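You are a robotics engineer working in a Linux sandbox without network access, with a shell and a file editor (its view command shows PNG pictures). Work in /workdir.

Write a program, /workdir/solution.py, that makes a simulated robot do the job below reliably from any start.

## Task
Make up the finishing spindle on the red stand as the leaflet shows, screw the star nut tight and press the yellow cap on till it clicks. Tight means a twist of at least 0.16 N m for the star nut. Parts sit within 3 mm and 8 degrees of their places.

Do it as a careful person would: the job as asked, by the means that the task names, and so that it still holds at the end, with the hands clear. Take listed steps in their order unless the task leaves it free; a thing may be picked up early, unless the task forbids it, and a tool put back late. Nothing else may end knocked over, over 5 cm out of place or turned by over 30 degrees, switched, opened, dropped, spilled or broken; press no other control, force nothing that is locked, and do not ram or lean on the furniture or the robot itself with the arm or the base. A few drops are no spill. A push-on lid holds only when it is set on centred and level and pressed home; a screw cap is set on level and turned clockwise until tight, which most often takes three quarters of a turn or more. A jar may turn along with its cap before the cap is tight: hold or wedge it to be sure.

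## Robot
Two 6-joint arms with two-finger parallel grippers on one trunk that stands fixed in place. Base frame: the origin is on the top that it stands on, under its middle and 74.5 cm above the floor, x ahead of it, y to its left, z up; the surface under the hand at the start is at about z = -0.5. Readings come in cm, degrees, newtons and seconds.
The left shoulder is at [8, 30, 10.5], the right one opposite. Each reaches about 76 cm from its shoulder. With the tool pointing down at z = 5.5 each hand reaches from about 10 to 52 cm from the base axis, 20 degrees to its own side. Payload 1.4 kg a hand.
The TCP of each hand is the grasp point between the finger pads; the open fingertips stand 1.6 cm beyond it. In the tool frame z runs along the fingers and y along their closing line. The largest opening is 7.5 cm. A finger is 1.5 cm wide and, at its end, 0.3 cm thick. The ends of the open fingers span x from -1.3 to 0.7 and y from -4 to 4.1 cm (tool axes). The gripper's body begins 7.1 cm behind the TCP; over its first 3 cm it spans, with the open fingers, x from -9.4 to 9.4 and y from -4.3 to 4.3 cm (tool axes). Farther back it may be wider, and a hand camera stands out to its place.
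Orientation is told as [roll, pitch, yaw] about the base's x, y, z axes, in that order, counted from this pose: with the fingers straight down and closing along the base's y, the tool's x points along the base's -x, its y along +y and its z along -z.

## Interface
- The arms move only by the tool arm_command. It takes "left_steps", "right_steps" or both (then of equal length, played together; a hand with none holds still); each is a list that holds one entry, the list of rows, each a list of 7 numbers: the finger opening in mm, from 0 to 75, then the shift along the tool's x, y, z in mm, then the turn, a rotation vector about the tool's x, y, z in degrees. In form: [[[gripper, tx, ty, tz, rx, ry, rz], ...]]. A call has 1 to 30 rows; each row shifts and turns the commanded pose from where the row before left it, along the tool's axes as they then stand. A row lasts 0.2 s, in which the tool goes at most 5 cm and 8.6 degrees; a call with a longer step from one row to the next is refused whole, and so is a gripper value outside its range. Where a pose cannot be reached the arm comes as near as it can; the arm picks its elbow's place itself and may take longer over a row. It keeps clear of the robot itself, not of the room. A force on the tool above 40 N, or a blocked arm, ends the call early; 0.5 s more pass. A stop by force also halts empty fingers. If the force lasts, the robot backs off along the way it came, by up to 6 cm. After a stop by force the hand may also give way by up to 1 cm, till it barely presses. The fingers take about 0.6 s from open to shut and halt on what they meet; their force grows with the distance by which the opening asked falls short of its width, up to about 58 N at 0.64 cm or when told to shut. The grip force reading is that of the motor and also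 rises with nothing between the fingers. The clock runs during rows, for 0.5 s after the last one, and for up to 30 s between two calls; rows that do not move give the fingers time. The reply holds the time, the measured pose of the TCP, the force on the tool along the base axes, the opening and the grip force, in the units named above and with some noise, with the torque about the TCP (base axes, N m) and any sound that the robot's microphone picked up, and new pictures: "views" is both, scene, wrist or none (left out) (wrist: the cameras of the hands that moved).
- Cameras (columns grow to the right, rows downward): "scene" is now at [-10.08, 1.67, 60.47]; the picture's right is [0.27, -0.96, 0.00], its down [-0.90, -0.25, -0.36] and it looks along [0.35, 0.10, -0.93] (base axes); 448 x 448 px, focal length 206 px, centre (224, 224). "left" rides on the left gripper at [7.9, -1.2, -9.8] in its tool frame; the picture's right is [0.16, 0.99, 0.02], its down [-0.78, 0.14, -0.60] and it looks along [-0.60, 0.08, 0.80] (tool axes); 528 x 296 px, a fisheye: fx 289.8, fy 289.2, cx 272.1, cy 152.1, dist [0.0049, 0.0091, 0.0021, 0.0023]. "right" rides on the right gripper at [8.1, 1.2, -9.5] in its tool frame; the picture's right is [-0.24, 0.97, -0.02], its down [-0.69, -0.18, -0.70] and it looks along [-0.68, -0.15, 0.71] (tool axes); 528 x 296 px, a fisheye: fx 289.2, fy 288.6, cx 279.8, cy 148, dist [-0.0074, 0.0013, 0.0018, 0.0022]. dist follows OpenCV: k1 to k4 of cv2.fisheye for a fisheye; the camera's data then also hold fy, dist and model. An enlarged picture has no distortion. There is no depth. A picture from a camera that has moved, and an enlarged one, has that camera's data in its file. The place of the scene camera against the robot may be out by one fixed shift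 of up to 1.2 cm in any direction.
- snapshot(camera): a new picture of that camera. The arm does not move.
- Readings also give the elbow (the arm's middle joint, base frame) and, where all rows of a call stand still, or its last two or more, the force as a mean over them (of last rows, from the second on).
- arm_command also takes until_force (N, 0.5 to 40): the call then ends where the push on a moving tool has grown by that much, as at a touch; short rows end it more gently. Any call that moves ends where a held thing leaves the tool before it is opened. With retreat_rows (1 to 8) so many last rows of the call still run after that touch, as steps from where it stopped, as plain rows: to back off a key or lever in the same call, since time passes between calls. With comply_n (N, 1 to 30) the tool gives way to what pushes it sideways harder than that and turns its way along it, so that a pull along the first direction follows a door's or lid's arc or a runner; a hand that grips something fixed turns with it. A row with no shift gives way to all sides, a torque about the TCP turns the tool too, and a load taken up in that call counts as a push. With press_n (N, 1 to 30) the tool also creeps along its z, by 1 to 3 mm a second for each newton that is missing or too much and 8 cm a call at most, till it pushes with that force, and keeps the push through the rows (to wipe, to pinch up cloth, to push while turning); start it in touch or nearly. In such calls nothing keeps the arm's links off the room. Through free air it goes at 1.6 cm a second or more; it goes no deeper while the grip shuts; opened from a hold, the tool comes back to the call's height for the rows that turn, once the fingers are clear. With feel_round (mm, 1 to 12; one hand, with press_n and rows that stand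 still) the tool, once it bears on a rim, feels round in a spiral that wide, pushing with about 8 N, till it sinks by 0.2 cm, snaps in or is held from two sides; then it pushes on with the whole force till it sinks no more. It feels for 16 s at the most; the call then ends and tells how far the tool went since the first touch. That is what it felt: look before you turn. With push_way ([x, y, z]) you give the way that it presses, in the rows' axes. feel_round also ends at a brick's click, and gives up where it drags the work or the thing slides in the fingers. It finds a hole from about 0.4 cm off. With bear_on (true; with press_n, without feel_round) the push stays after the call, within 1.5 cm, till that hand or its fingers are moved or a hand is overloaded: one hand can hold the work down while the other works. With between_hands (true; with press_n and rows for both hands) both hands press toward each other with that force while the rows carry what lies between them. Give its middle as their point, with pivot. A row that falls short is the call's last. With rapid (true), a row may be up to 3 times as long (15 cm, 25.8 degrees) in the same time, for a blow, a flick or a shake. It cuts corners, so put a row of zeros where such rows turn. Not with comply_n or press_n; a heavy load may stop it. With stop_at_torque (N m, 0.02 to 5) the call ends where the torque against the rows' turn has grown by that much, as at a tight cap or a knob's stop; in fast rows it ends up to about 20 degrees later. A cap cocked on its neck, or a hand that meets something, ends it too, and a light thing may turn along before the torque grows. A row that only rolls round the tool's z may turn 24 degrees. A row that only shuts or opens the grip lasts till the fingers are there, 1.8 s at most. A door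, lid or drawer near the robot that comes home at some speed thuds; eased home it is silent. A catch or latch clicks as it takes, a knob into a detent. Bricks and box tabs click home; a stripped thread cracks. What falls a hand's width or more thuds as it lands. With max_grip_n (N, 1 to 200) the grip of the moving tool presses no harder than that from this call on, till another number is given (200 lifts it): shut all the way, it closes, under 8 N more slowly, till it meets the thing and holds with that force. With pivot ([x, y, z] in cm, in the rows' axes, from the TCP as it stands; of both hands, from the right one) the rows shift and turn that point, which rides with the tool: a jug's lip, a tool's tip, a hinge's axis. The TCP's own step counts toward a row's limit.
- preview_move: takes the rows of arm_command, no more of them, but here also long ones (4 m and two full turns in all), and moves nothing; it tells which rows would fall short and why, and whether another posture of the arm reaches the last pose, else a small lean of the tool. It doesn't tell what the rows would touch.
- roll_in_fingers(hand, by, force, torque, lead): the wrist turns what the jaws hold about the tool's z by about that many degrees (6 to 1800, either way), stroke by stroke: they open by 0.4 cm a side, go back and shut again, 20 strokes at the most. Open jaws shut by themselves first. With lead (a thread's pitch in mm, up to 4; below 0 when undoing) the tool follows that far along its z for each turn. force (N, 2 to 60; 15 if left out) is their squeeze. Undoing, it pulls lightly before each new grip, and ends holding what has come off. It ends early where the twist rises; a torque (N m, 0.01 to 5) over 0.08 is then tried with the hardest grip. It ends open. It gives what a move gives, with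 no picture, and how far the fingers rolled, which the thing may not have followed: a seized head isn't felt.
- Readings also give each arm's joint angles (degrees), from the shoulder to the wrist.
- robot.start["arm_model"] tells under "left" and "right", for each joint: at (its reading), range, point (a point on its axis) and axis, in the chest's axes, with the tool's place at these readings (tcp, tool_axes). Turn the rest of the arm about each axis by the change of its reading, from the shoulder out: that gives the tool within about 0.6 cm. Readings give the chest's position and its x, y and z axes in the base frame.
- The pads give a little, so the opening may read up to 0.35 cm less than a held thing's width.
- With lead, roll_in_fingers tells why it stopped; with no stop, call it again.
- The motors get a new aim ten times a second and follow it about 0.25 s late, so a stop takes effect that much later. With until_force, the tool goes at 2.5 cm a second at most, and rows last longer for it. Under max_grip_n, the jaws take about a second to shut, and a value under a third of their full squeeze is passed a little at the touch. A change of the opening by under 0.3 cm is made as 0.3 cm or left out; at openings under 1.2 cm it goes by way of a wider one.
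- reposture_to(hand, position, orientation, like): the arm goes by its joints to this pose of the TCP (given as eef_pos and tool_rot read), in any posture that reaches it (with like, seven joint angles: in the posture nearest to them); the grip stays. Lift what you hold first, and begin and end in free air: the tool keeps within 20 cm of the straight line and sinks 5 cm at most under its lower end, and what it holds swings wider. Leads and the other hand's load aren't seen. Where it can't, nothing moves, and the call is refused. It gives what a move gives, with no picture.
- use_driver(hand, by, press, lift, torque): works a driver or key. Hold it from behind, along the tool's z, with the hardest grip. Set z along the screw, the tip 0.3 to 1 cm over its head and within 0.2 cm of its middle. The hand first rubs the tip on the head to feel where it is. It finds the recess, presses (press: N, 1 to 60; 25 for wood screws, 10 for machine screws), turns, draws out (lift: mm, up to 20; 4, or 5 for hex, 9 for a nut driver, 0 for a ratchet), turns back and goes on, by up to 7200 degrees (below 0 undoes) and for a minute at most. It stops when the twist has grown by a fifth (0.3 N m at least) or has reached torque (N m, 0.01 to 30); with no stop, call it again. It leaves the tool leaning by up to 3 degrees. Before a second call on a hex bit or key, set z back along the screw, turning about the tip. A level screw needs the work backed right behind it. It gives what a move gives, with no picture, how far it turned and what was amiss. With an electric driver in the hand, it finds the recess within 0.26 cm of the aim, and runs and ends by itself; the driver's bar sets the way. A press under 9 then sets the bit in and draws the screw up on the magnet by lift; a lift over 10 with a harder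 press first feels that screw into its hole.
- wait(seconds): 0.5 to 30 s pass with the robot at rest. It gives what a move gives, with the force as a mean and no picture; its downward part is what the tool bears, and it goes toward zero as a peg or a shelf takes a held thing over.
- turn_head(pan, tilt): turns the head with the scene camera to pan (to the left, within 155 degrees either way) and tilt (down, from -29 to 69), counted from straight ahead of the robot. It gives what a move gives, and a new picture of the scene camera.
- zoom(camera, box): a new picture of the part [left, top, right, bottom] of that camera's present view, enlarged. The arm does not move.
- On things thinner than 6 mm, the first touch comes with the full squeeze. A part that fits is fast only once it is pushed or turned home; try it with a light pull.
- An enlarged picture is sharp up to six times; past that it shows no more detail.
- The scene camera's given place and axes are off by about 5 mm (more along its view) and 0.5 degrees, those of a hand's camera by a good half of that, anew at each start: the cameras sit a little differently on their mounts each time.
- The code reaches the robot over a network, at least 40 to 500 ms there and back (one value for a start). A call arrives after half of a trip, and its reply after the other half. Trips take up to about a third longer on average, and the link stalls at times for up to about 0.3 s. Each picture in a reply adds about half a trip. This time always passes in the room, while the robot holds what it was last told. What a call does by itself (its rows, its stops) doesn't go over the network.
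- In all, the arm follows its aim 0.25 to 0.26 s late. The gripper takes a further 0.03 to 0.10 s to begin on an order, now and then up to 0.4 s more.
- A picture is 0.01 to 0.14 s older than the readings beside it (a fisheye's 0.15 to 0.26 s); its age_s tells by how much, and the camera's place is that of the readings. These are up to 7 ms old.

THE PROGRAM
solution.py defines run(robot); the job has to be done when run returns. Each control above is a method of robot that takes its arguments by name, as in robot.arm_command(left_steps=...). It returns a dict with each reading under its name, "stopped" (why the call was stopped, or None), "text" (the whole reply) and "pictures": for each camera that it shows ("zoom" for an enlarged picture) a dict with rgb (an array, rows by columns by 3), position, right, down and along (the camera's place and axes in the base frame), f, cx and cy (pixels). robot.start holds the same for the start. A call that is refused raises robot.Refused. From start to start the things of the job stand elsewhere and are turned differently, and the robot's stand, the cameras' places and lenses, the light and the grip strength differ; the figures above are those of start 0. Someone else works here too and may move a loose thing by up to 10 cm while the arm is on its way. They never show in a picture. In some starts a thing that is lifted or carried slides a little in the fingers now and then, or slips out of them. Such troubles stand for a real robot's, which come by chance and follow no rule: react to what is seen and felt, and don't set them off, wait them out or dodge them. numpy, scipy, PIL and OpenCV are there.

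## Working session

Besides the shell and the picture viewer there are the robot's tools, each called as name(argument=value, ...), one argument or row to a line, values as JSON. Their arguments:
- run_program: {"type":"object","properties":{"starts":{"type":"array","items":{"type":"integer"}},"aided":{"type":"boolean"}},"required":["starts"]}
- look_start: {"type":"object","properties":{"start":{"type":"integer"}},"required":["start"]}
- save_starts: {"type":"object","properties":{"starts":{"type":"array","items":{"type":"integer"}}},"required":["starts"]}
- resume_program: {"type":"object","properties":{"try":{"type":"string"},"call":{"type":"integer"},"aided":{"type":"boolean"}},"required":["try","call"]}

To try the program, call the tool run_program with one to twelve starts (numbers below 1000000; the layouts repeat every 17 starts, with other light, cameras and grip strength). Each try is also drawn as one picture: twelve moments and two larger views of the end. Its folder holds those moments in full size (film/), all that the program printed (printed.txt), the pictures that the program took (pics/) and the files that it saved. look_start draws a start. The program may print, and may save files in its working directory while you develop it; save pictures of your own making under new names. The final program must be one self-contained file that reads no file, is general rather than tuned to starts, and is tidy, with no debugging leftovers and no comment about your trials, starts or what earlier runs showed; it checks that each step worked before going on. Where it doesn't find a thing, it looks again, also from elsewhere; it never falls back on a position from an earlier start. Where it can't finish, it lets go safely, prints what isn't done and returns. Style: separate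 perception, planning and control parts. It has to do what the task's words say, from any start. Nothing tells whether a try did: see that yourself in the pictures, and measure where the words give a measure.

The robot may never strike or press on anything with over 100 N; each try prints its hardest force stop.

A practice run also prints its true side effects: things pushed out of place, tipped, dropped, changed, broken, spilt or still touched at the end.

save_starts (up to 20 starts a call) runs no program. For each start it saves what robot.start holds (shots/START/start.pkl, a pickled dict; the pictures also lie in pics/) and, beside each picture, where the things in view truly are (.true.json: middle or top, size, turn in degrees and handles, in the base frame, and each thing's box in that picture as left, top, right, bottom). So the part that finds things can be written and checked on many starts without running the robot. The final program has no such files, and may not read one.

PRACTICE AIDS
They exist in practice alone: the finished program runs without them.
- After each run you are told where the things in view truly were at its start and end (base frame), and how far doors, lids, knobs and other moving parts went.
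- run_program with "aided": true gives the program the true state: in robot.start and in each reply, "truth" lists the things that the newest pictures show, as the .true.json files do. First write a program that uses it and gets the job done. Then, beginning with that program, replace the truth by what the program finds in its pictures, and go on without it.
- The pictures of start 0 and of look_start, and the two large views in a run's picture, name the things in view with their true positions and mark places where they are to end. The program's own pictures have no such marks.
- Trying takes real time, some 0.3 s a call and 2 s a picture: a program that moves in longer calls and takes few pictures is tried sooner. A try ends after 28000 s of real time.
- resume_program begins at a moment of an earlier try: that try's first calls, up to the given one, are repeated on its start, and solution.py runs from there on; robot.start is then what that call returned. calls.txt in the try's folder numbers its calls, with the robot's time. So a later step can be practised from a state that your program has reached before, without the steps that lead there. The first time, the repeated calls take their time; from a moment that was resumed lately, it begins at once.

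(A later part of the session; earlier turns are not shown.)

View /workdir/pics/m1.png

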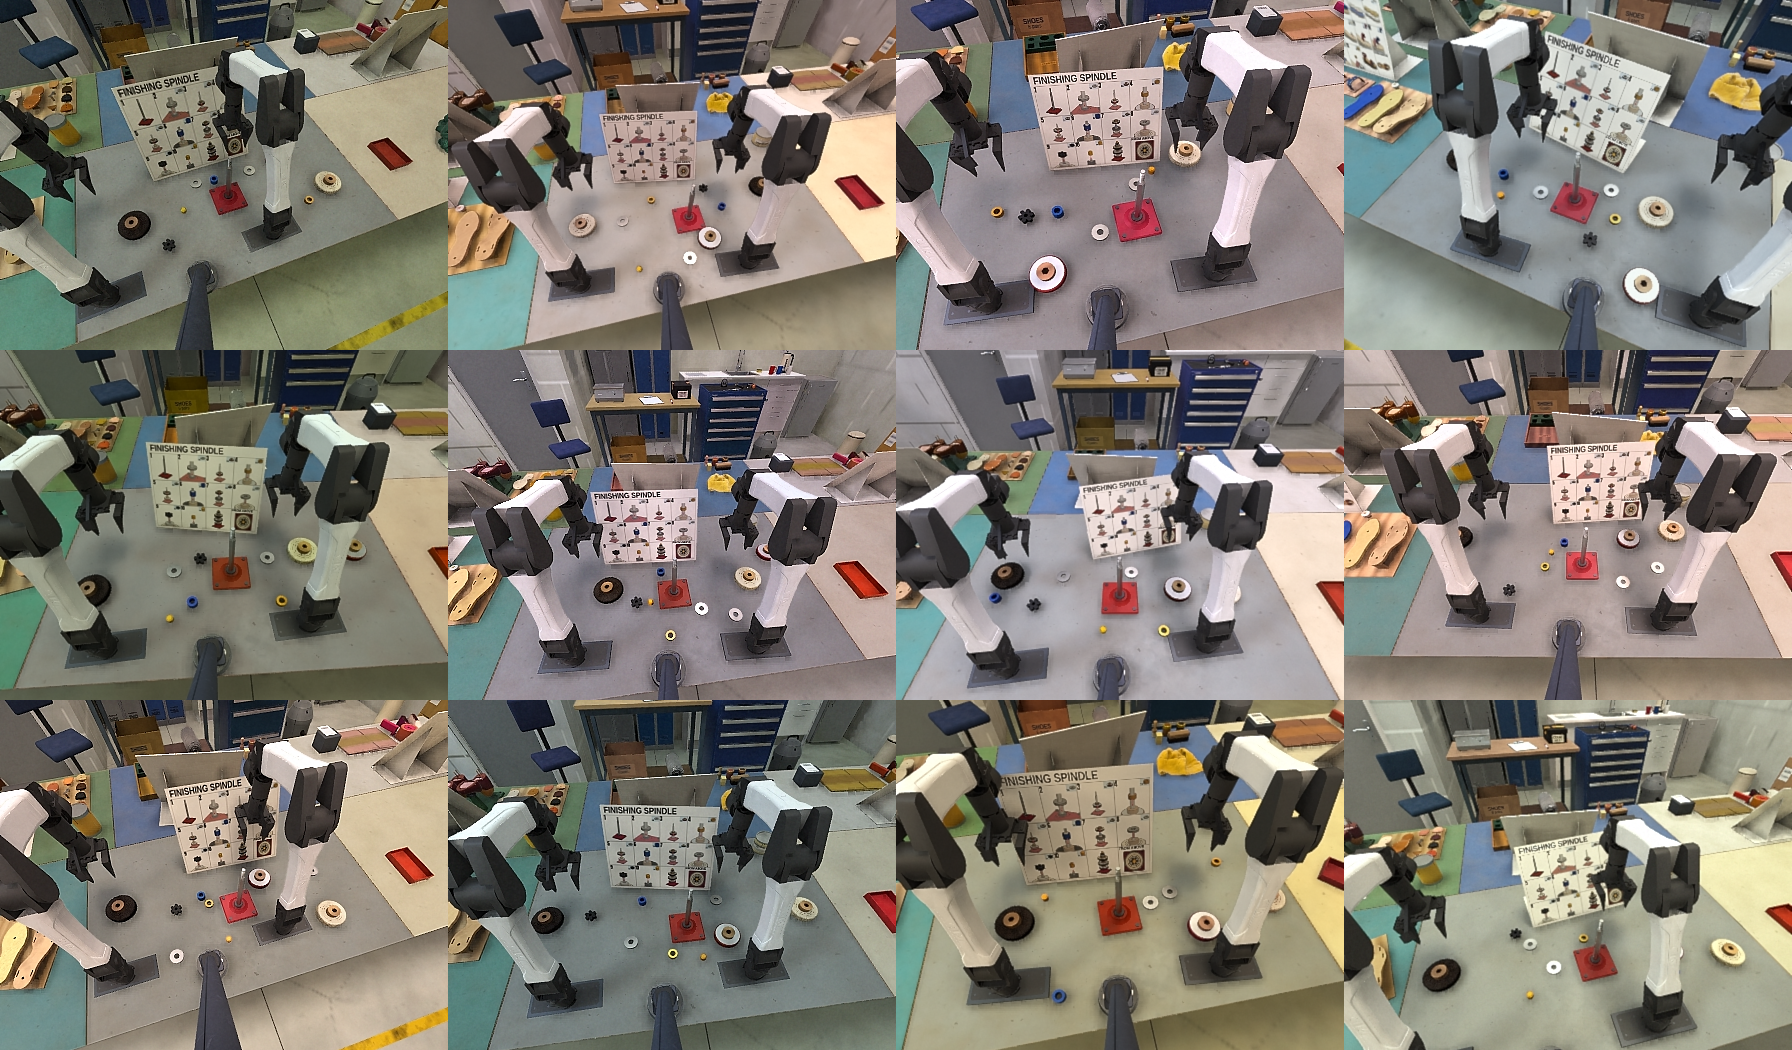

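run_program(
  starts=[1],
  aided=true,
)

```text
start 1: the program ran to its end; ended at 0 s after 0 calls; force stops 0; side effects: none; picture: runs/003_start1/film.png
truly, at the start (base frame, cm): spindle flange middle [47.2, 22.3, 0.1], turned -164.0 degrees; scouring drum middle [19.5, -25.4, 1.6], turned 175.0 degrees; short spacer middle [15.3, 22.3, 0.4], turned 17.0 degrees; bristle wheel middle [25.7, -49.4, 1.6], turned -74.0 degrees; long spacer middle [11.5, -8.4, 0.8], turned 55.0 degrees; calico mop middle [18.9, 37.1, 1.6], turned -89.0 degrees; spindle flange middle [33.1, -21.9, 0.1], turned 42.0 degrees; star nut middle [36.5, 20.0, 0.7], turned 122.0 degrees; thread cap middle [28.6, 11.3, 0.7], turned -34.0 degrees; spindle leaflet middle [57.5, -5.9, 13.0], turned -86.0 degrees; burnishing wax tin middle [59.6, -53.8, 2.7], turned -147.0 degrees; sandal footbed middle [43.0, 70.5, 2.8], turned -6.0 degrees
truly, at the end (base frame, cm): spindle flange middle [47.2, 22.3, 0.1], turned -164.0 degrees; scouring drum middle [19.5, -25.4, 1.6], turned 175.0 degrees; short spacer middle [15.3, 22.3, 0.4], turned 17.0 degrees; bristle wheel middle [25.7, -49.4, 1.6], turned -74.0 degrees; long spacer middle [11.5, -8.4, 0.8], turned 55.0 degrees; calico mop middle [18.9, 37.1, 1.6], turned -89.0 degrees; spindle flange middle [33.1, -21.9, 0.1], turned 42.0 degrees; star nut middle [36.5, 20.0, 0.7], turned 122.0 degrees; thread cap middle [28.6, 11.3, 0.7], turned -34.0 degrees; spindle leaflet middle [57.5, -5.9, 13.0], turned -86.0 degrees; burnishing wax tin middle [59.6, -53.8, 2.7], turned -147.0 degrees; sandal footbed middle [43.0, 70.5, 2.8], turned -6.0 degrees
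re': [18.9, 37.1, 1.6], 'size': [10.9, 10.9, 3.7], 'yaw': -89.0, 'tilt': 0, 'foot_top_z': [-0.3, 3.4]}, {'name': 'spindle flange', 'centre': [33.1, -21.9, 0.1], 'size': [5.1, 4.8, 0.8], 'yaw': 42.0, 'tilt': 0, 'foot_top_z': [-0.3, 0.5]}, {'name': 'star nut', 'centre': [36.5, 20.0, 0.7], 'size': [4.7, 4.0, 1.9], 'yaw': 122.0, 'tilt': 0, 'foot_top_z': [-0.3, 1.7]}, {'name': 'thread cap', 'centre': [28.6, 11.3, 0.7], 'size': [2.1, 2.1, 1.9], 'yaw': -34.0, 'tilt': 0, 'foot_top_z': [-0.3, 1.7]}, {'name': 'spindle leaflet', 'centre': [57.5, -5.9, 13.0], 'size': [42.0, 19.3, 26.5], 'yaw': -86.0, 'tilt': 0, 'foot_top_z': [-0.3, 26.3]}, {'name': 'burnishing wax tin', 'centre': [59.6, -53.8, 2.7], 'size': [8.8, 8.8, 6.0], 'yaw': -147.0, 'tilt': 0, 'foot_top_z': [-0.3, 5.7]}, {'name': 'sandal footbed', 'centre': [43.0, 70.5, 2.8], 'size': [24.0, 9.1, 2.9], 'yaw': -6.0, 'tilt': 0, 'foot_top_z': [1.3, 4.3]}]
{'name': 'spindle flange', 'centre': [47.2, 22.3, 0.1], 'size': [5.1, 4.8, 0.8], 'yaw': -164.0, 'tilt': 0, 'foot_top_z': [-0.3, 0.5]}
{'name': 'scouring drum', 'centre': [19.5, -25.4, 1.6], 'size': [9.7, 9.7, 3.7], 'yaw': 175.0, 'tilt': 0, 'foot_top_z': [-0.3, 3.4]}
{'name': 'short spacer', 'centre': [15.3, 22.3, 0.4], 'size': [3.3, 3.2, 1.4], 'yaw': 17.0, 'tilt': 0, 'foot_top_z': [-0.3, 1.1]}
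{'name': 'bristle wheel', 'centre': [25.7, -49.4, 1.6], 'size': [11.7, 11.7, 3.7], 'yaw': -74.0, 'tilt': 0, 'foot_top_z': [-0.3, 3.4]}
{'name': 'long spacer', 'centre': [11.5, -8.4, 0.8], 'size': [3.3, 3.2, 2.1], 'yaw': 55.0, 'tilt': 0, 'foot_top_z': [-0.3, 1.9]}
{'name': 'calico mop', 'centre': [18.9, 37.1, 1.6], 'size': [10.9, 10.9, 3.7], 'yaw': -89.0, 'tilt': 0, 'foot_top_z': [-0.3, 3.4]}
{'name': 'spindle flange', 'centre': [33.1, -21.9, 0.1], 'size': [5.1, 4.8, 0.8], 'yaw': 42.0, 'tilt': 0, 'foot_top_z': [-0.3, 0.5]}
{'name': 'star nut', 'centre': [36.5, 20.0, 0.7], 'size': [4.7, 4.0, 1.9], 'yaw': 122.0, 'tilt': 0, 'foot_top_z': [-0.3, 1.7]}
{'name': 'thread cap', 'centre': [28.6, 11.3, 0.7], 'size': [2.1, 2.1, 1.9], 'yaw': -34.0, 'tilt': 0, 'foot_top_z': [-0.3, 1.7]}
{'name': 'spindle leaflet', 'centre': [57.5, -5.9, 13.0], 'size': [42.0, 19.3, 26.5], 'yaw': -86.0, 'tilt': 0, 'foot_top_z': [-0.3, 26.3]}
{'name': 'burnishing wax tin', 'centre': [59.6, -53.8, 2.7], 'size': [8.8, 8.8, 6.0], 'yaw': -147.0, 'tilt': 0, 'foot_top_z': [-0.3, 5.7]}
{'name': 'sandal footbed', 'centre': [43.0, 70.5, 2.8], 'size': [24.0, 9.1, 2.9], 'yaw': -6.0, 'tilt': 0, 'foot_top_z': [1.3, 4.3]}
```

```bash
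cd /workdir && head -c 1200 runs/003_start1/printed.txt; ls runs/003_start1 runs/003_start1/*/
cat > solution.py <<'E'
import numpy as np, pickle
def proj(p,P):
    d=np.array(P)-p['position']
    z=d@p['along']
    return np.array([p['cx']+p['f']*(d@p['right'])/z,p['cy']+p['f']*(d@p['down'])/z])
def run(robot):
    s=robot.start
    p=s['pictures']['scene']
    for t in s['truth']:
        if t['name']=='spindle leaflet':
            u,v=proj(p,t['centre'])
            r=robot.zoom(camera='scene',box=[int(u-70),int(v-70),int(u+70),int(v+70)])
            print(r['text'],{a:(b if a!='rgb' else b.shape) for a,b in r['pictures']['zoom'].items()})
            for du in(-30,30):
                for dv in (-20,30):
                    robot.zoom(camera='scene',box=[int(u-35+du),int(v-35+dv),int(u+35+du),int(v+35+dv)])
    for t in s['truth']:
        if t['name'] in('spindle flange','scouring drum','short spacer','long spacer','star nut','thread cap','calico mop','bristle wheel'):
            u,v=proj(p,t['centre'])
            robot.zoom(camera='scene',box=[int(u-25),int(v-25),int(u+25),int(v+25)])
    r=robot.zoom(camera='scene',box=[190,160,280,250])
    print(r['text'])
E
```

```text
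dict_keys(['stopped', 'text', 'clock', 'left_eef_pos', 'left_tool_rot', 'left_contact_force', 'left_moment', 'left_grip_width', 'left_finger_force', 'left_joint angles', 'left_elbow', 'right_eef_pos', 'right_tool_rot', 'right_contact_force', 'right_moment', 'right_grip_width', 'right_finger_force', 'right_joint angles', 'right_elbow', 'chest position', 'chest axes', 'head pan, tilt', 'truth', 'pictures', 'arm_model'])
['Refused', 'start']
[{'name': 'spindle flange', 'centre': [47.2, 22.3, 0.1], 'size': [5.1, 4.8, 0.8], 'yaw': -164.0, 'tilt': 0, 'foot_top_z': [-0.3, 0.5]}, {'name': 'scouring drum', 'centre': [19.5, -25.4, 1.6], 'size': [9.7, 9.7, 3.7], 'yaw': 175.0, 'tilt': 0, 'foot_top_z': [-0.3, 3.4]}, {'name': 'short spacer', 'centre': [15.3, 22.3, 0.4], 'size': [3.3, 3.2, 1.4], 'yaw': 17.0, 'tilt': 0, 'foot_top_z': [-0.3, 1.1]}, {'name': 'bristle wheel', 'centre': [25.7, -49.4, 1.6], 'size': [11.7, 11.7, 3.7], 'yaw': -74.0, 'tilt': 0, 'foot_top_z': [-0.3, 3.4]}, {'name': 'long spacer', 'centre': [11.5, -8.4, 0.8], 'size': [3.3, 3.2, 2.1], 'yaw': 55.0, 'tilt': 0, 'foot_top_z': [-0.3, 1.9]}, {'name': 'calico mop', 'centre': [18.9, 37.1, 1.6], 'size': [10.9, 10.9, 3.7], 'yaw': -89.runs/003_start1:
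film
film.png
pics
printed.txt
solution.py

runs/003_start1/film/:
00_0s.png
01_0s.png
02_0s.png
03_0s.png
04_0s.png
05_0s.png
06_0s.png
07_0s.png
08_0s.png
09_0s.png
10_0s.png
11_0s.png

runs/003_start1/pics/:
000_left.json
000_left.png
000_right.json
000_right.png
000_scene.json
000_scene.png
```

run_program(
  starts=[6],
  aided=true,
)

```text
start 6: the program ran to its end; ended at 3 s after 15 calls; force stops 0; side effects: none; picture: runs/004_start6/film.png
truly, at the start (base frame, cm): spindle flange middle [21.7, -0.1, -0.4], turned 127.0 degrees; scouring drum middle [11.0, 15.1, 1.1], turned -63.0 degrees; short spacer middle [32.7, 30.9, -0.1], turned -92.0 degrees; bristle wheel middle [43.6, -54.9, 1.1], turned 56.0 degrees; long spacer middle [30.1, 12.2, 0.3], turned 30.0 degrees; calico mop middle [48.4, -33.1, 1.1], turned 177.0 degrees; spindle flange middle [37.7, -13.8, -0.4], turned 129.0 degrees; star nut middle [29.7, 21.7, 0.2], turned 102.0 degrees; thread cap middle [42.6, -19.9, 0.2], turned -67.0 degrees; spindle leaflet middle [56.1, -4.6, 11.5], turned -91.0 degrees; sandal footbed middle [21.0, 62.7, 2.0], turned -16.0 degrees; burnishing wax tin middle [68.2, -61.1, 2.0], turned -153.0 degrees; sole cement tin middle [79.3, 48.4, 4.6], turned 80.0 degrees
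truly, at the end (base frame, cm): spindle flange middle [21.7, -0.1, -0.4], turned 127.0 degrees; scouring drum middle [11.0, 15.1, 1.1], turned -63.0 degrees; short spacer middle [32.7, 30.9, -0.1], turned -92.0 degrees; bristle wheel middle [43.6, -54.9, 1.1], turned 56.0 degrees; long spacer middle [30.1, 12.2, 0.3], turned 30.0 degrees; calico mop middle [48.4, -33.1, 1.1], turned 177.0 degrees; spindle flange middle [37.7, -13.8, -0.4], turned 129.0 degrees; star nut middle [29.7, 21.7, 0.2], turned 102.0 degrees; thread cap middle [42.6, -19.9, 0.2], turned -67.0 degrees; spindle leaflet middle [56.1, -4.6, 11.5], turned -91.0 degrees; sandal footbed middle [21.0, 62.7, 2.0], turned -16.0 degrees; burnishing wax tin middle [68.2, -61.1, 2.0], turned -153.0 degrees; sole cement tin middle [79.3, 48.4, 4.6], turned 80.0 degrees
3.20 times; it has an f, cx and cy of its own {'position': array([-9.02, -0.97, 61.15]), 'right': array([-0.1379, -0.9904,  0.    ]), 'down': array([-0.8808,  0.1226, -0.4573]), 'along': array([ 0.4529, -0.0631, -0.8893]), 'f': 730.7, 'cx': 278.4, 'cy': 572.8, 'age_s': 0.055, 'rgb': (448, 448, 3)}
4.98 times; it has an f, cx and cy of its own
```

View /workdir/runs/003_start1/film.png

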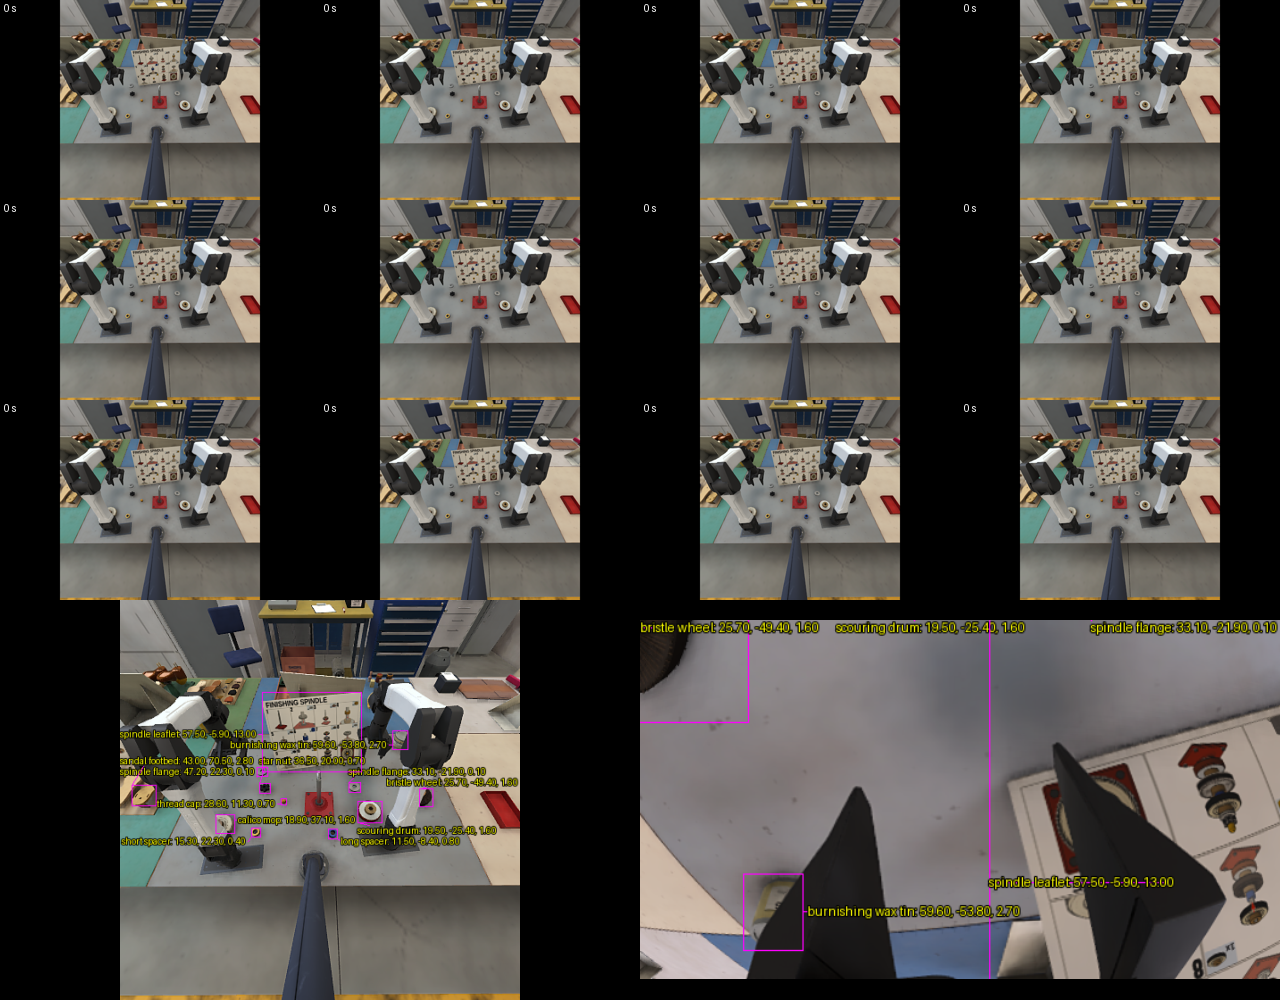

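```bash
cd /workdir && cat > mont.py <<'E'
import sys
from PIL import Image, ImageDraw
def mont(files,out,cols=4,scale=1.0,label=True):
    ims=[Image.open(f).convert('RGB') for f in files]
    w=int(max(i.width for i in ims)*scale);h=int(max(i.height for i in ims)*scale)
    rows=(len(ims)+cols-1)//cols
    m=Image.new('RGB',(w*cols,h*rows))
    for k,i in enumerate(ims):
        i=i.resize((int(i.width*scale),int(i.height*scale)),Image.LANCZOS)
        if label: ImageDraw.Draw(i).text((2,2),'/'.join(files[k].split('/')[-3::2]),fill=(0,255,0))
        m.paste(i,((k%cols)*w,(k//cols)*h))
    m.save(out)
if __name__=='__main__':
    mont(sys.argv[4:],sys.argv[1],int(sys.argv[2]),float(sys.argv[3]))
E
ls runs/004_start6/pics; python mont.py pics/a.png 2 1.7 runs/004_start6/pics/00{2,4,3,5}_*.png;  python mont.py pics/b.png 4 1 runs/004_start6/pics/0{06,07,08,09,10,11,12,13,14,15,01}_*.png
```

```text
000_left.json
000_left.png
000_right.json
000_right.png
000_scene.json
000_scene.png
001_zoom.json
001_zoom.png
002_zoom.json
002_zoom.png
003_zoom.json
003_zoom.png
004_zoom.json
004_zoom.png
005_zoom.json
005_zoom.png
006_zoom.json
006_zoom.png
007_zoom.json
007_zoom.png
008_zoom.json
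008_zoom.png
009_zoom.json
009_zoom.png
010_zoom.json
010_zoom.png
011_zoom.json
011_zoom.png
012_zoom.json
012_zoom.png
013_zoom.json
013_zoom.png
014_zoom.json
014_zoom.png
015_zoom.json
015_zoom.png
```

View /workdir/pics/a.png

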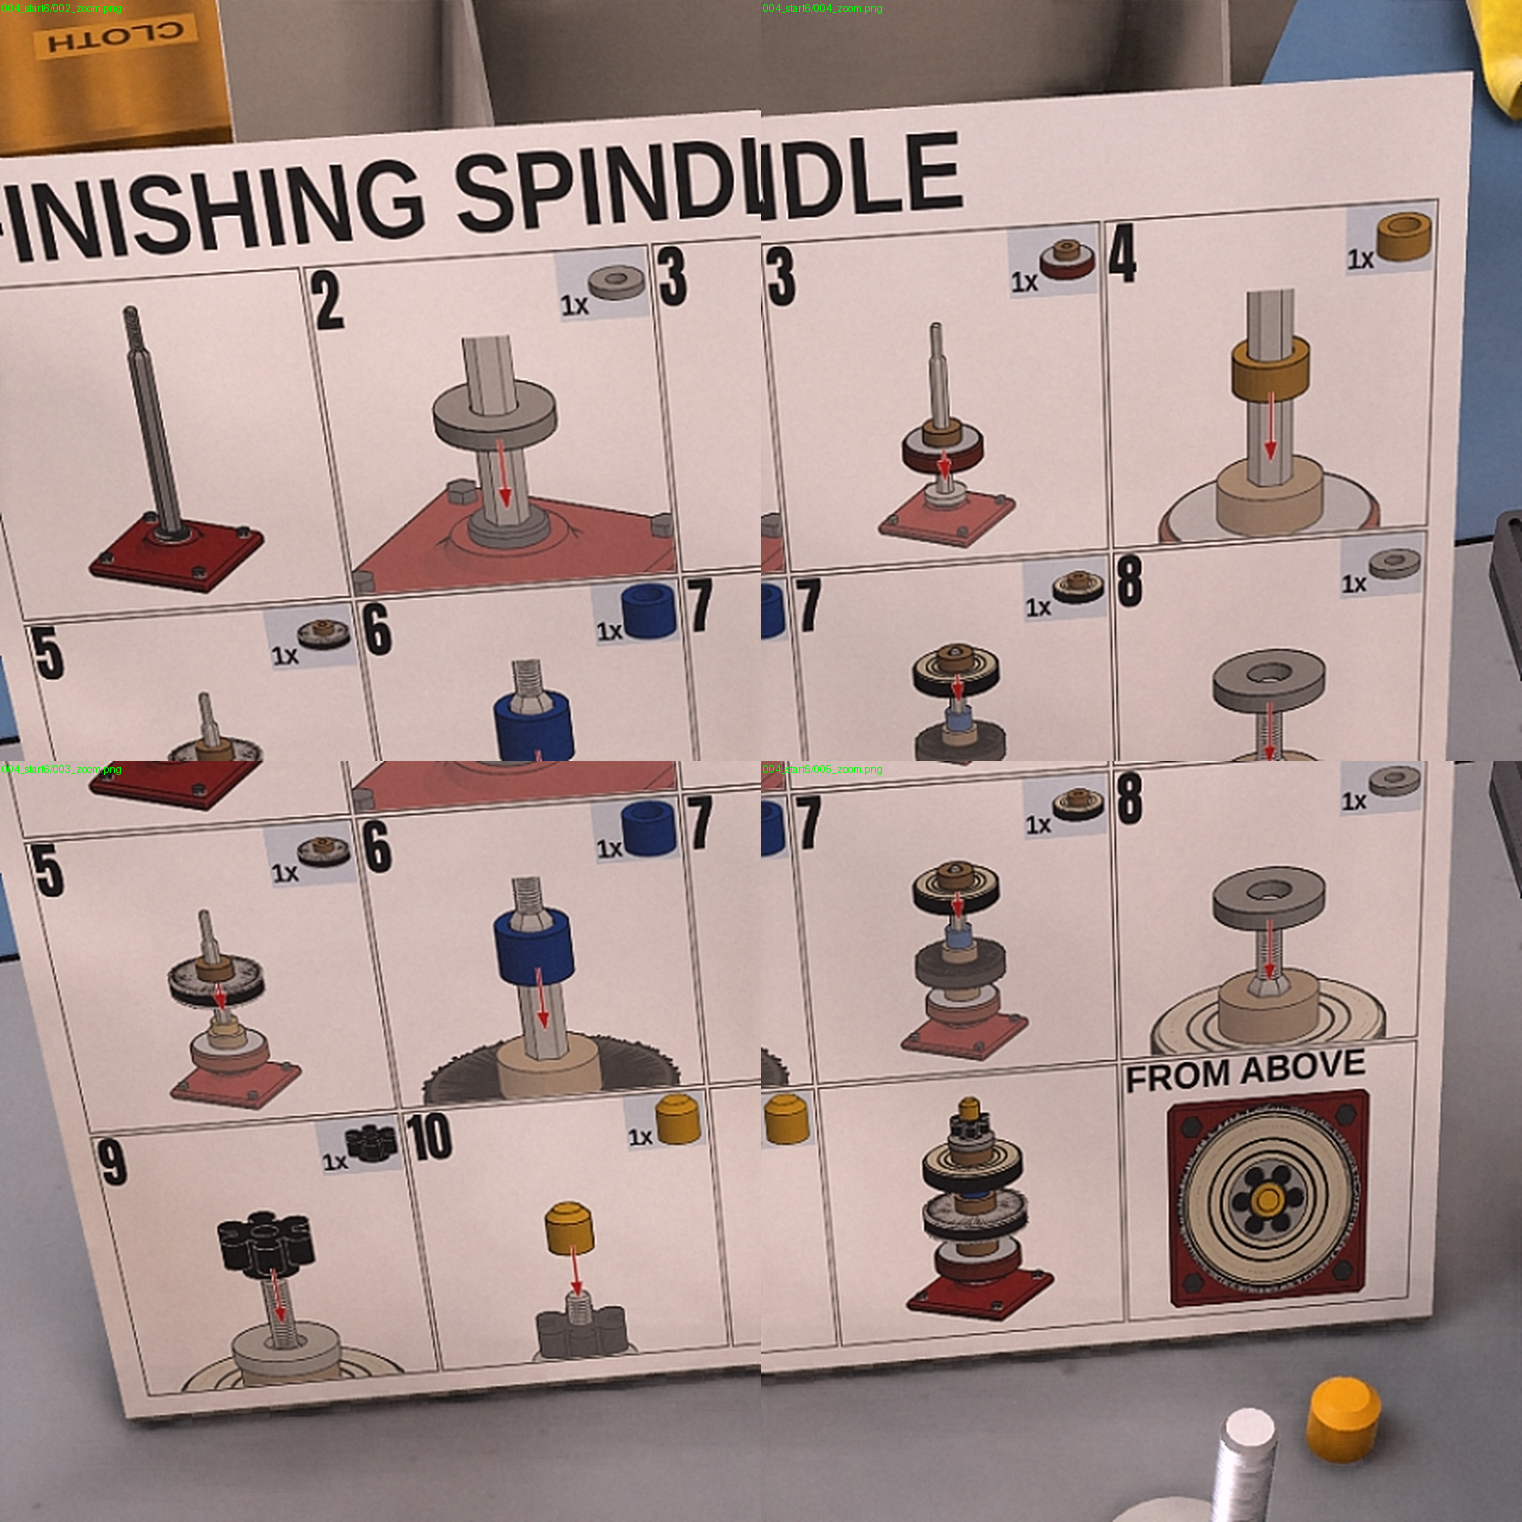

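View /workdir/pics/b.png

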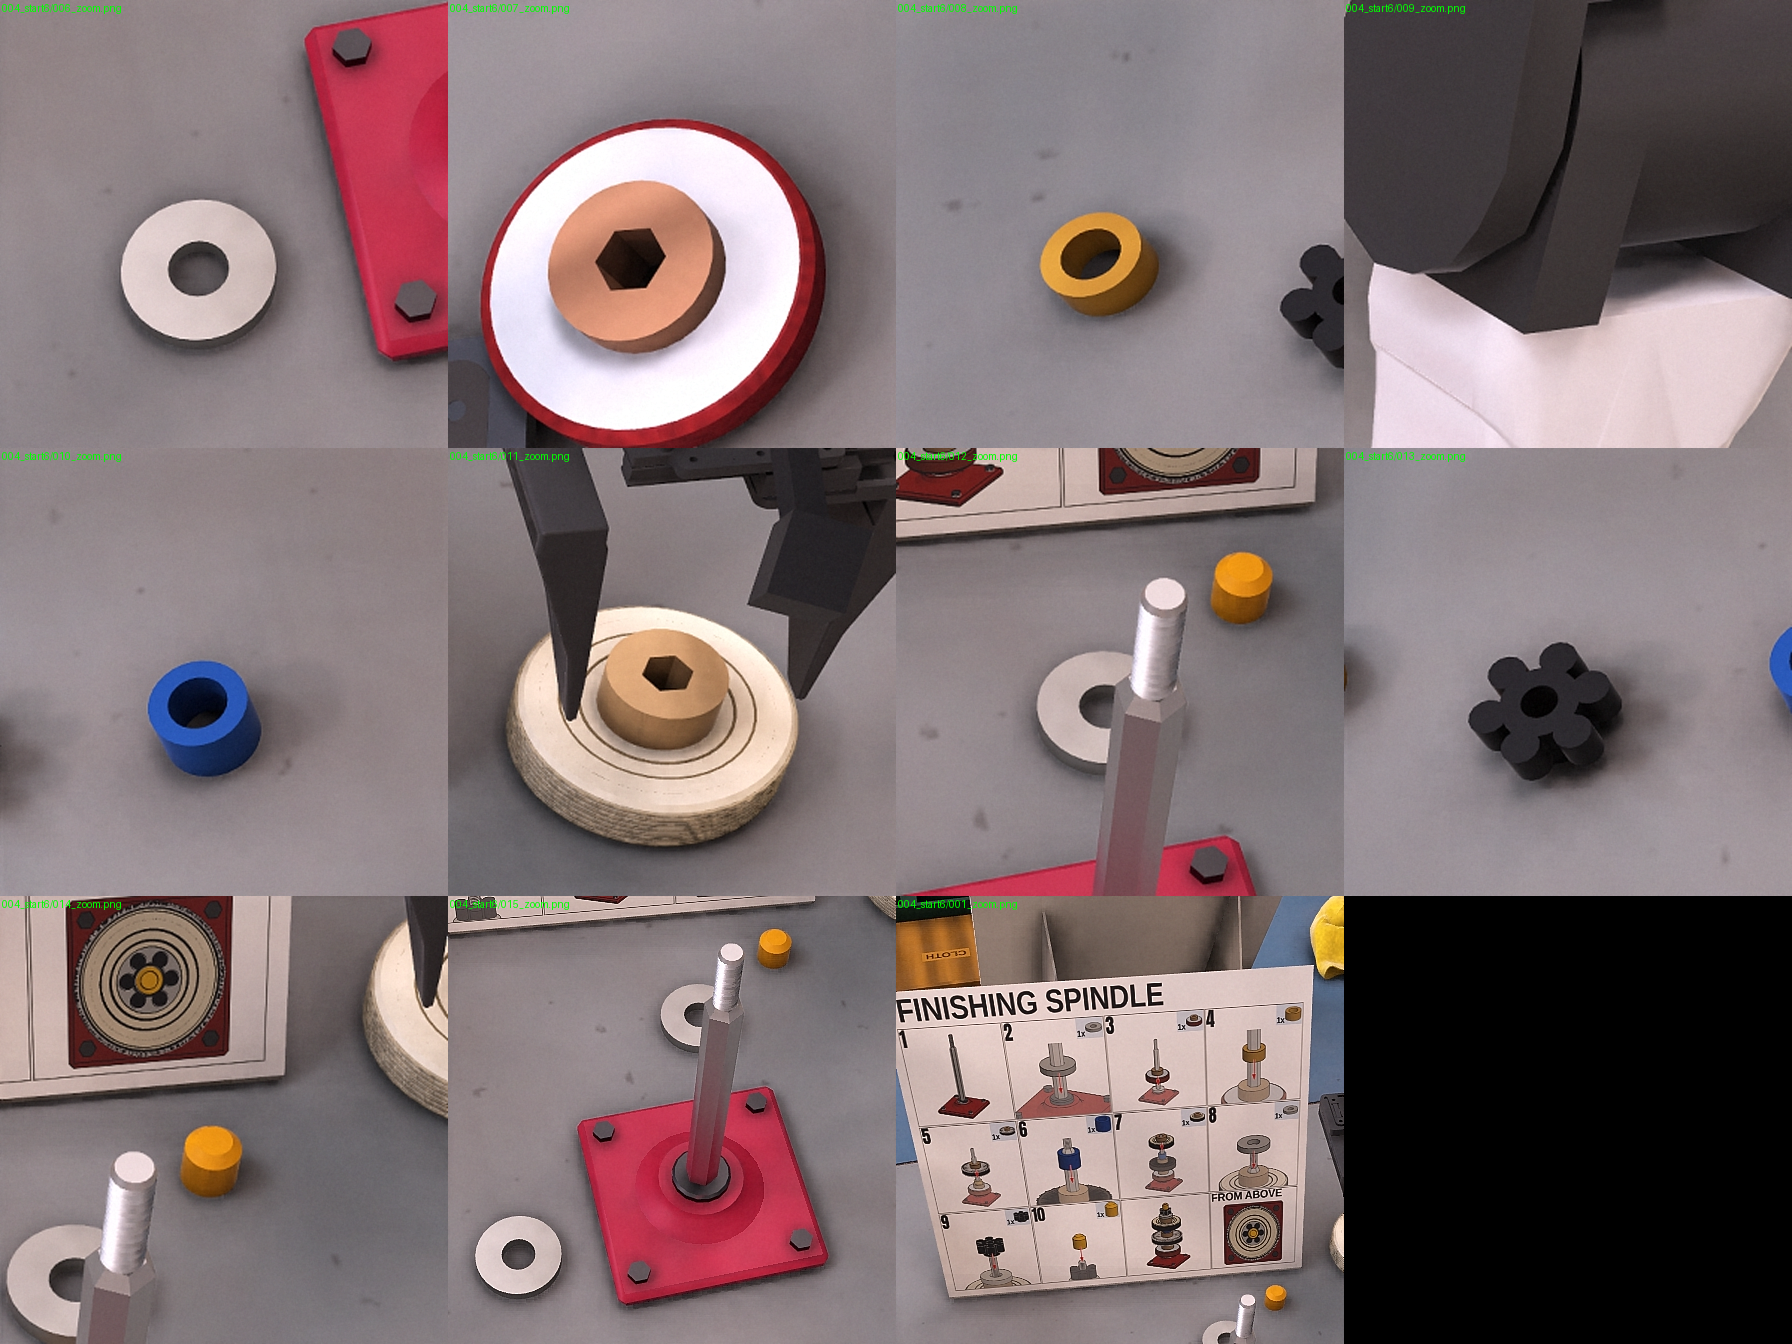

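```bash
cd /workdir && mkdir -p dev && cat > dev/kin0.py <<'E'
import numpy as np, pickle
from scipy.spatial.transform import Rotation as Rot
d=pickle.load(open('/workdir/shots/0/start.pkl','rb'))
m=d['arm_model']['left']
at=np.array(m['at']);P=np.array(m['point'])+[0,0,10.5];A=np.array(m['axis']);rng=np.array(m['range'])
idx=[0,1,3,4,5,6]
def fk(q):
    R=np.eye(3);t=np.zeros(3);pts=[];ax=[]
    for k,i in enumerate(idx):
        pts.append(R@P[i]+t);ax.append(R@A[i])
        Ri=Rot.from_rotvec(A[i]/np.linalg.norm(A[i])*np.radians(q[k]-at[i])).as_matrix()
        t=t+R@(P[i]-Ri@P[i]);R=R@Ri
    return R@(np.array(m['tcp'])+[0,0,10.5])+t,R@np.array(m['tool_axes']).T,np.array(pts),np.array(ax)
if __name__=='__main__':
    np.set_printoptions(precision=2,suppress=True)
    for q in ([0,0,0,0,90,0],[0,90,90,0,90,0]):
        for x in fk(q): print(x)
E
python dev/kin0.py
cat > solution.py <<'E'
import numpy as np, pickle
def proj(p,P):
    d=np.array(P)-p['position']
    z=d@p['along']
    return np.array([p['cx']+p['f']*(d@p['right'])/z,p['cy']+p['f']*(d@p['down'])/z])
def run(robot):
    s=robot.start
    p=s['pictures']['scene']
    for t in s['truth']:
        if t['name']=='spindle leaflet':
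            u,v=proj(p,t['centre'])
            r=robot.zoom(camera='scene',box=[int(u-75),int(v-75),int(u+75),int(v+75)])
E
```

```text
[ 6.4  30.   85.43]
[[ 1.  0. -0.]
 [-0.  1. -0.]
 [-0.  0.  1.]]
[[ 6.   30.    6.41]
 [ 8.   30.   10.5 ]
 [ 8.   30.   36.9 ]
 [ 2.   30.   61.4 ]
 [-1.96 30.   68.8 ]
 [ 1.99 30.   72.33]]
[[ 0.  0. -1.]
 [-0.  1.  0.]
 [-0.  1.  0.]
 [-0.  1. -0.]
 [-1. -0.  0.]
 [ 0.  0. -1.]]
[ 36.    30.   -38.02]
[[-1. -0.  0.]
 [-0.  1. -0.]
 [ 0. -0. -1.]]
[[  6.    30.     6.41]
 [  8.    30.    10.5 ]
 [ 34.4   30.    10.5 ]
 [ 40.4   30.   -14.  ]
 [ 44.36  30.01 -21.4 ]
 [ 40.41  30.   -24.93]]
[[ 0.  0. -1.]
 [-0.  1.  0.]
 [-0.  1.  0.]
 [-0.  1. -0.]
 [ 1.  0. -0.]
 [-0.  0.  1.]]
```

save_starts(
  starts=[17,18,19,20,34,35,51,1001,1002,1003,5004,5005,5006,77777,123456,999999],
)

```text
shots/17: start.pkl, pics/000_scene.true.json, pics/000_right.true.json, pics/000_left.true.json
shots/18: start.pkl, pics/000_scene.true.json, pics/000_right.true.json, pics/000_left.true.json
shots/19: start.pkl, pics/000_scene.true.json, pics/000_right.true.json, pics/000_left.true.json
shots/20: start.pkl, pics/000_scene.true.json, pics/000_right.true.json, pics/000_left.true.json
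shots/34: start.pkl, pics/000_scene.true.json, pics/000_right.true.json, pics/000_left.true.json
shots/35: start.pkl, pics/000_scene.true.json, pics/000_right.true.json, pics/000_left.true.json
shots/51: start.pkl, pics/000_scene.true.json, pics/000_right.true.json, pics/000_left.true.json
shots/1001: start.pkl, pics/000_scene.true.json, pics/000_right.true.json, pics/000_left.true.json
shots/1002: start.pkl, pics/000_scene.true.json, pics/000_right.true.json, pics/000_left.true.json
shots/1003: start.pkl, pics/000_scene.true.json, pics/000_right.true.json, pics/000_left.true.json
shots/5004: start.pkl, pics/000_scene.true.json, pics/000_right.true.json, pics/000_left.true.json
shots/5005: start.pkl, pics/000_scene.true.json, pics/000_right.true.json, pics/000_left.true.json
shots/5006: start.pkl, pics/000_scene.true.json, pics/000_right.true.json, pics/000_left.true.json
shots/77777: start.pkl, pics/000_scene.true.json, pics/000_right.true.json, pics/000_left.true.json
shots/123456: start.pkl, pics/000_scene.true.json, pics/000_right.true.json, pics/000_left.true.json
shots/999999: start.pkl, pics/000_scene.true.json, pics/000_right.true.json, pics/000_left.true.json
```

```bash
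cd /workdir && python -c "
import json,pickle
from PIL import Image
ids=[17, 18, 19, 20, 34, 35, 51, 1001, 1002, 1003, 5004, 5005, 5006, 77777, 123456, 999999]
im=Image.new('RGB',(1792,1280))
for j,i in enumerate(ids):
    d=pickle.load(open(f'shots/{i}/start.pkl','rb'))
    t=json.load(open(f'shots/{i}/pics/000_scene.true.json'))['things']
    print(i,i%17,d['pictures']['scene']['f'],d['pictures']['left']['f'],'; '.join(f\"{x['name']} {x['centre']} s{x['size'][0]}\" for x in sorted(t,key=lambda x:x['name']) if x['name'] in ('bristle wheel','star nut')), t[0]['foot_top_z'][0])
    im.paste(Image.open(f'shots/{i}/pics/000_scene.png').crop((0,0,448,320)),((j%4)*448,(j//4)*320))
im.save('pics/m1.png')
"
```

```text
17 0 205.4 268.3 bristle wheel [69.5, 25.7, 1.3] s11.3; star nut [32.1, 2.6, 0.5] s4.5 -0.5
18 1 170.9 270.4 bristle wheel [25.7, -49.4, 1.6] s11.7; star nut [36.5, 20.0, 0.7] s4.7 -0.3
19 2 208.7 277.1 bristle wheel [36.8, -52.1, 1.5] s11.9; star nut [40.0, -12.3, 0.6] s4.8 -0.4
20 3 172.9 292.2 bristle wheel [14.1, 54.7, 1.1] s11.3; star nut [32.8, -0.8, 0.2] s4.5 -0.7
34 0 174.4 277.8 bristle wheel [69.5, 25.7, 1.3] s11.3; star nut [32.1, 2.6, 0.5] s4.5 -0.5
35 1 196.5 286.5 bristle wheel [25.7, -49.4, 1.6] s11.7; star nut [36.5, 20.0, 0.7] s4.7 -0.3
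51 0 202.5 283.6 bristle wheel [69.5, 25.7, 1.3] s11.3; star nut [32.1, 2.6, 0.5] s4.5 -0.5
1001 15 183.1 284.0 bristle wheel [25.2, 30.8, 1.1] s11.9; star nut [33.0, 51.9, 0.2] s4.8 -0.8
1002 16 168.1 268.4 bristle wheel [33.5, 29.6, 0.8] s11.1; star nut [45.1, 5.5, -0.1] s4.4 -1.0
1003 0 172.3 265.8 bristle wheel [69.5, 25.7, 1.3] s11.3; star nut [32.1, 2.6, 0.5] s4.5 -0.5
5004 6 188.4 263.6 bristle wheel [43.6, -54.9, 1.1] s11.9; star nut [29.7, 21.7, 0.2] s4.8 -0.8
5005 7 211.1 286.6 bristle wheel [33.4, 54.1, 0.9] s11.5; star nut [16.9, 2.7, 0.0] s4.6 -1.0
5006 8 176.7 293.8 bristle wheel [24.4, 37.4, 1.6] s11.8; star nut [32.8, 1.1, 0.7] s4.7 -0.3
77777 2 172.3 282.0 bristle wheel [36.8, -52.1, 1.5] s11.9; star nut [40.0, -12.3, 0.6] s4.8 -0.4
123456 2 167.2 289.2 bristle wheel [36.8, -52.1, 1.5] s11.9; star nut [40.0, -12.3, 0.6] s4.8 -0.4
999999 8 212.8 260.3 bristle wheel [24.4, 37.4, 1.6] s11.8; star nut [32.8, 1.1, 0.7] s4.7 -0.3
```

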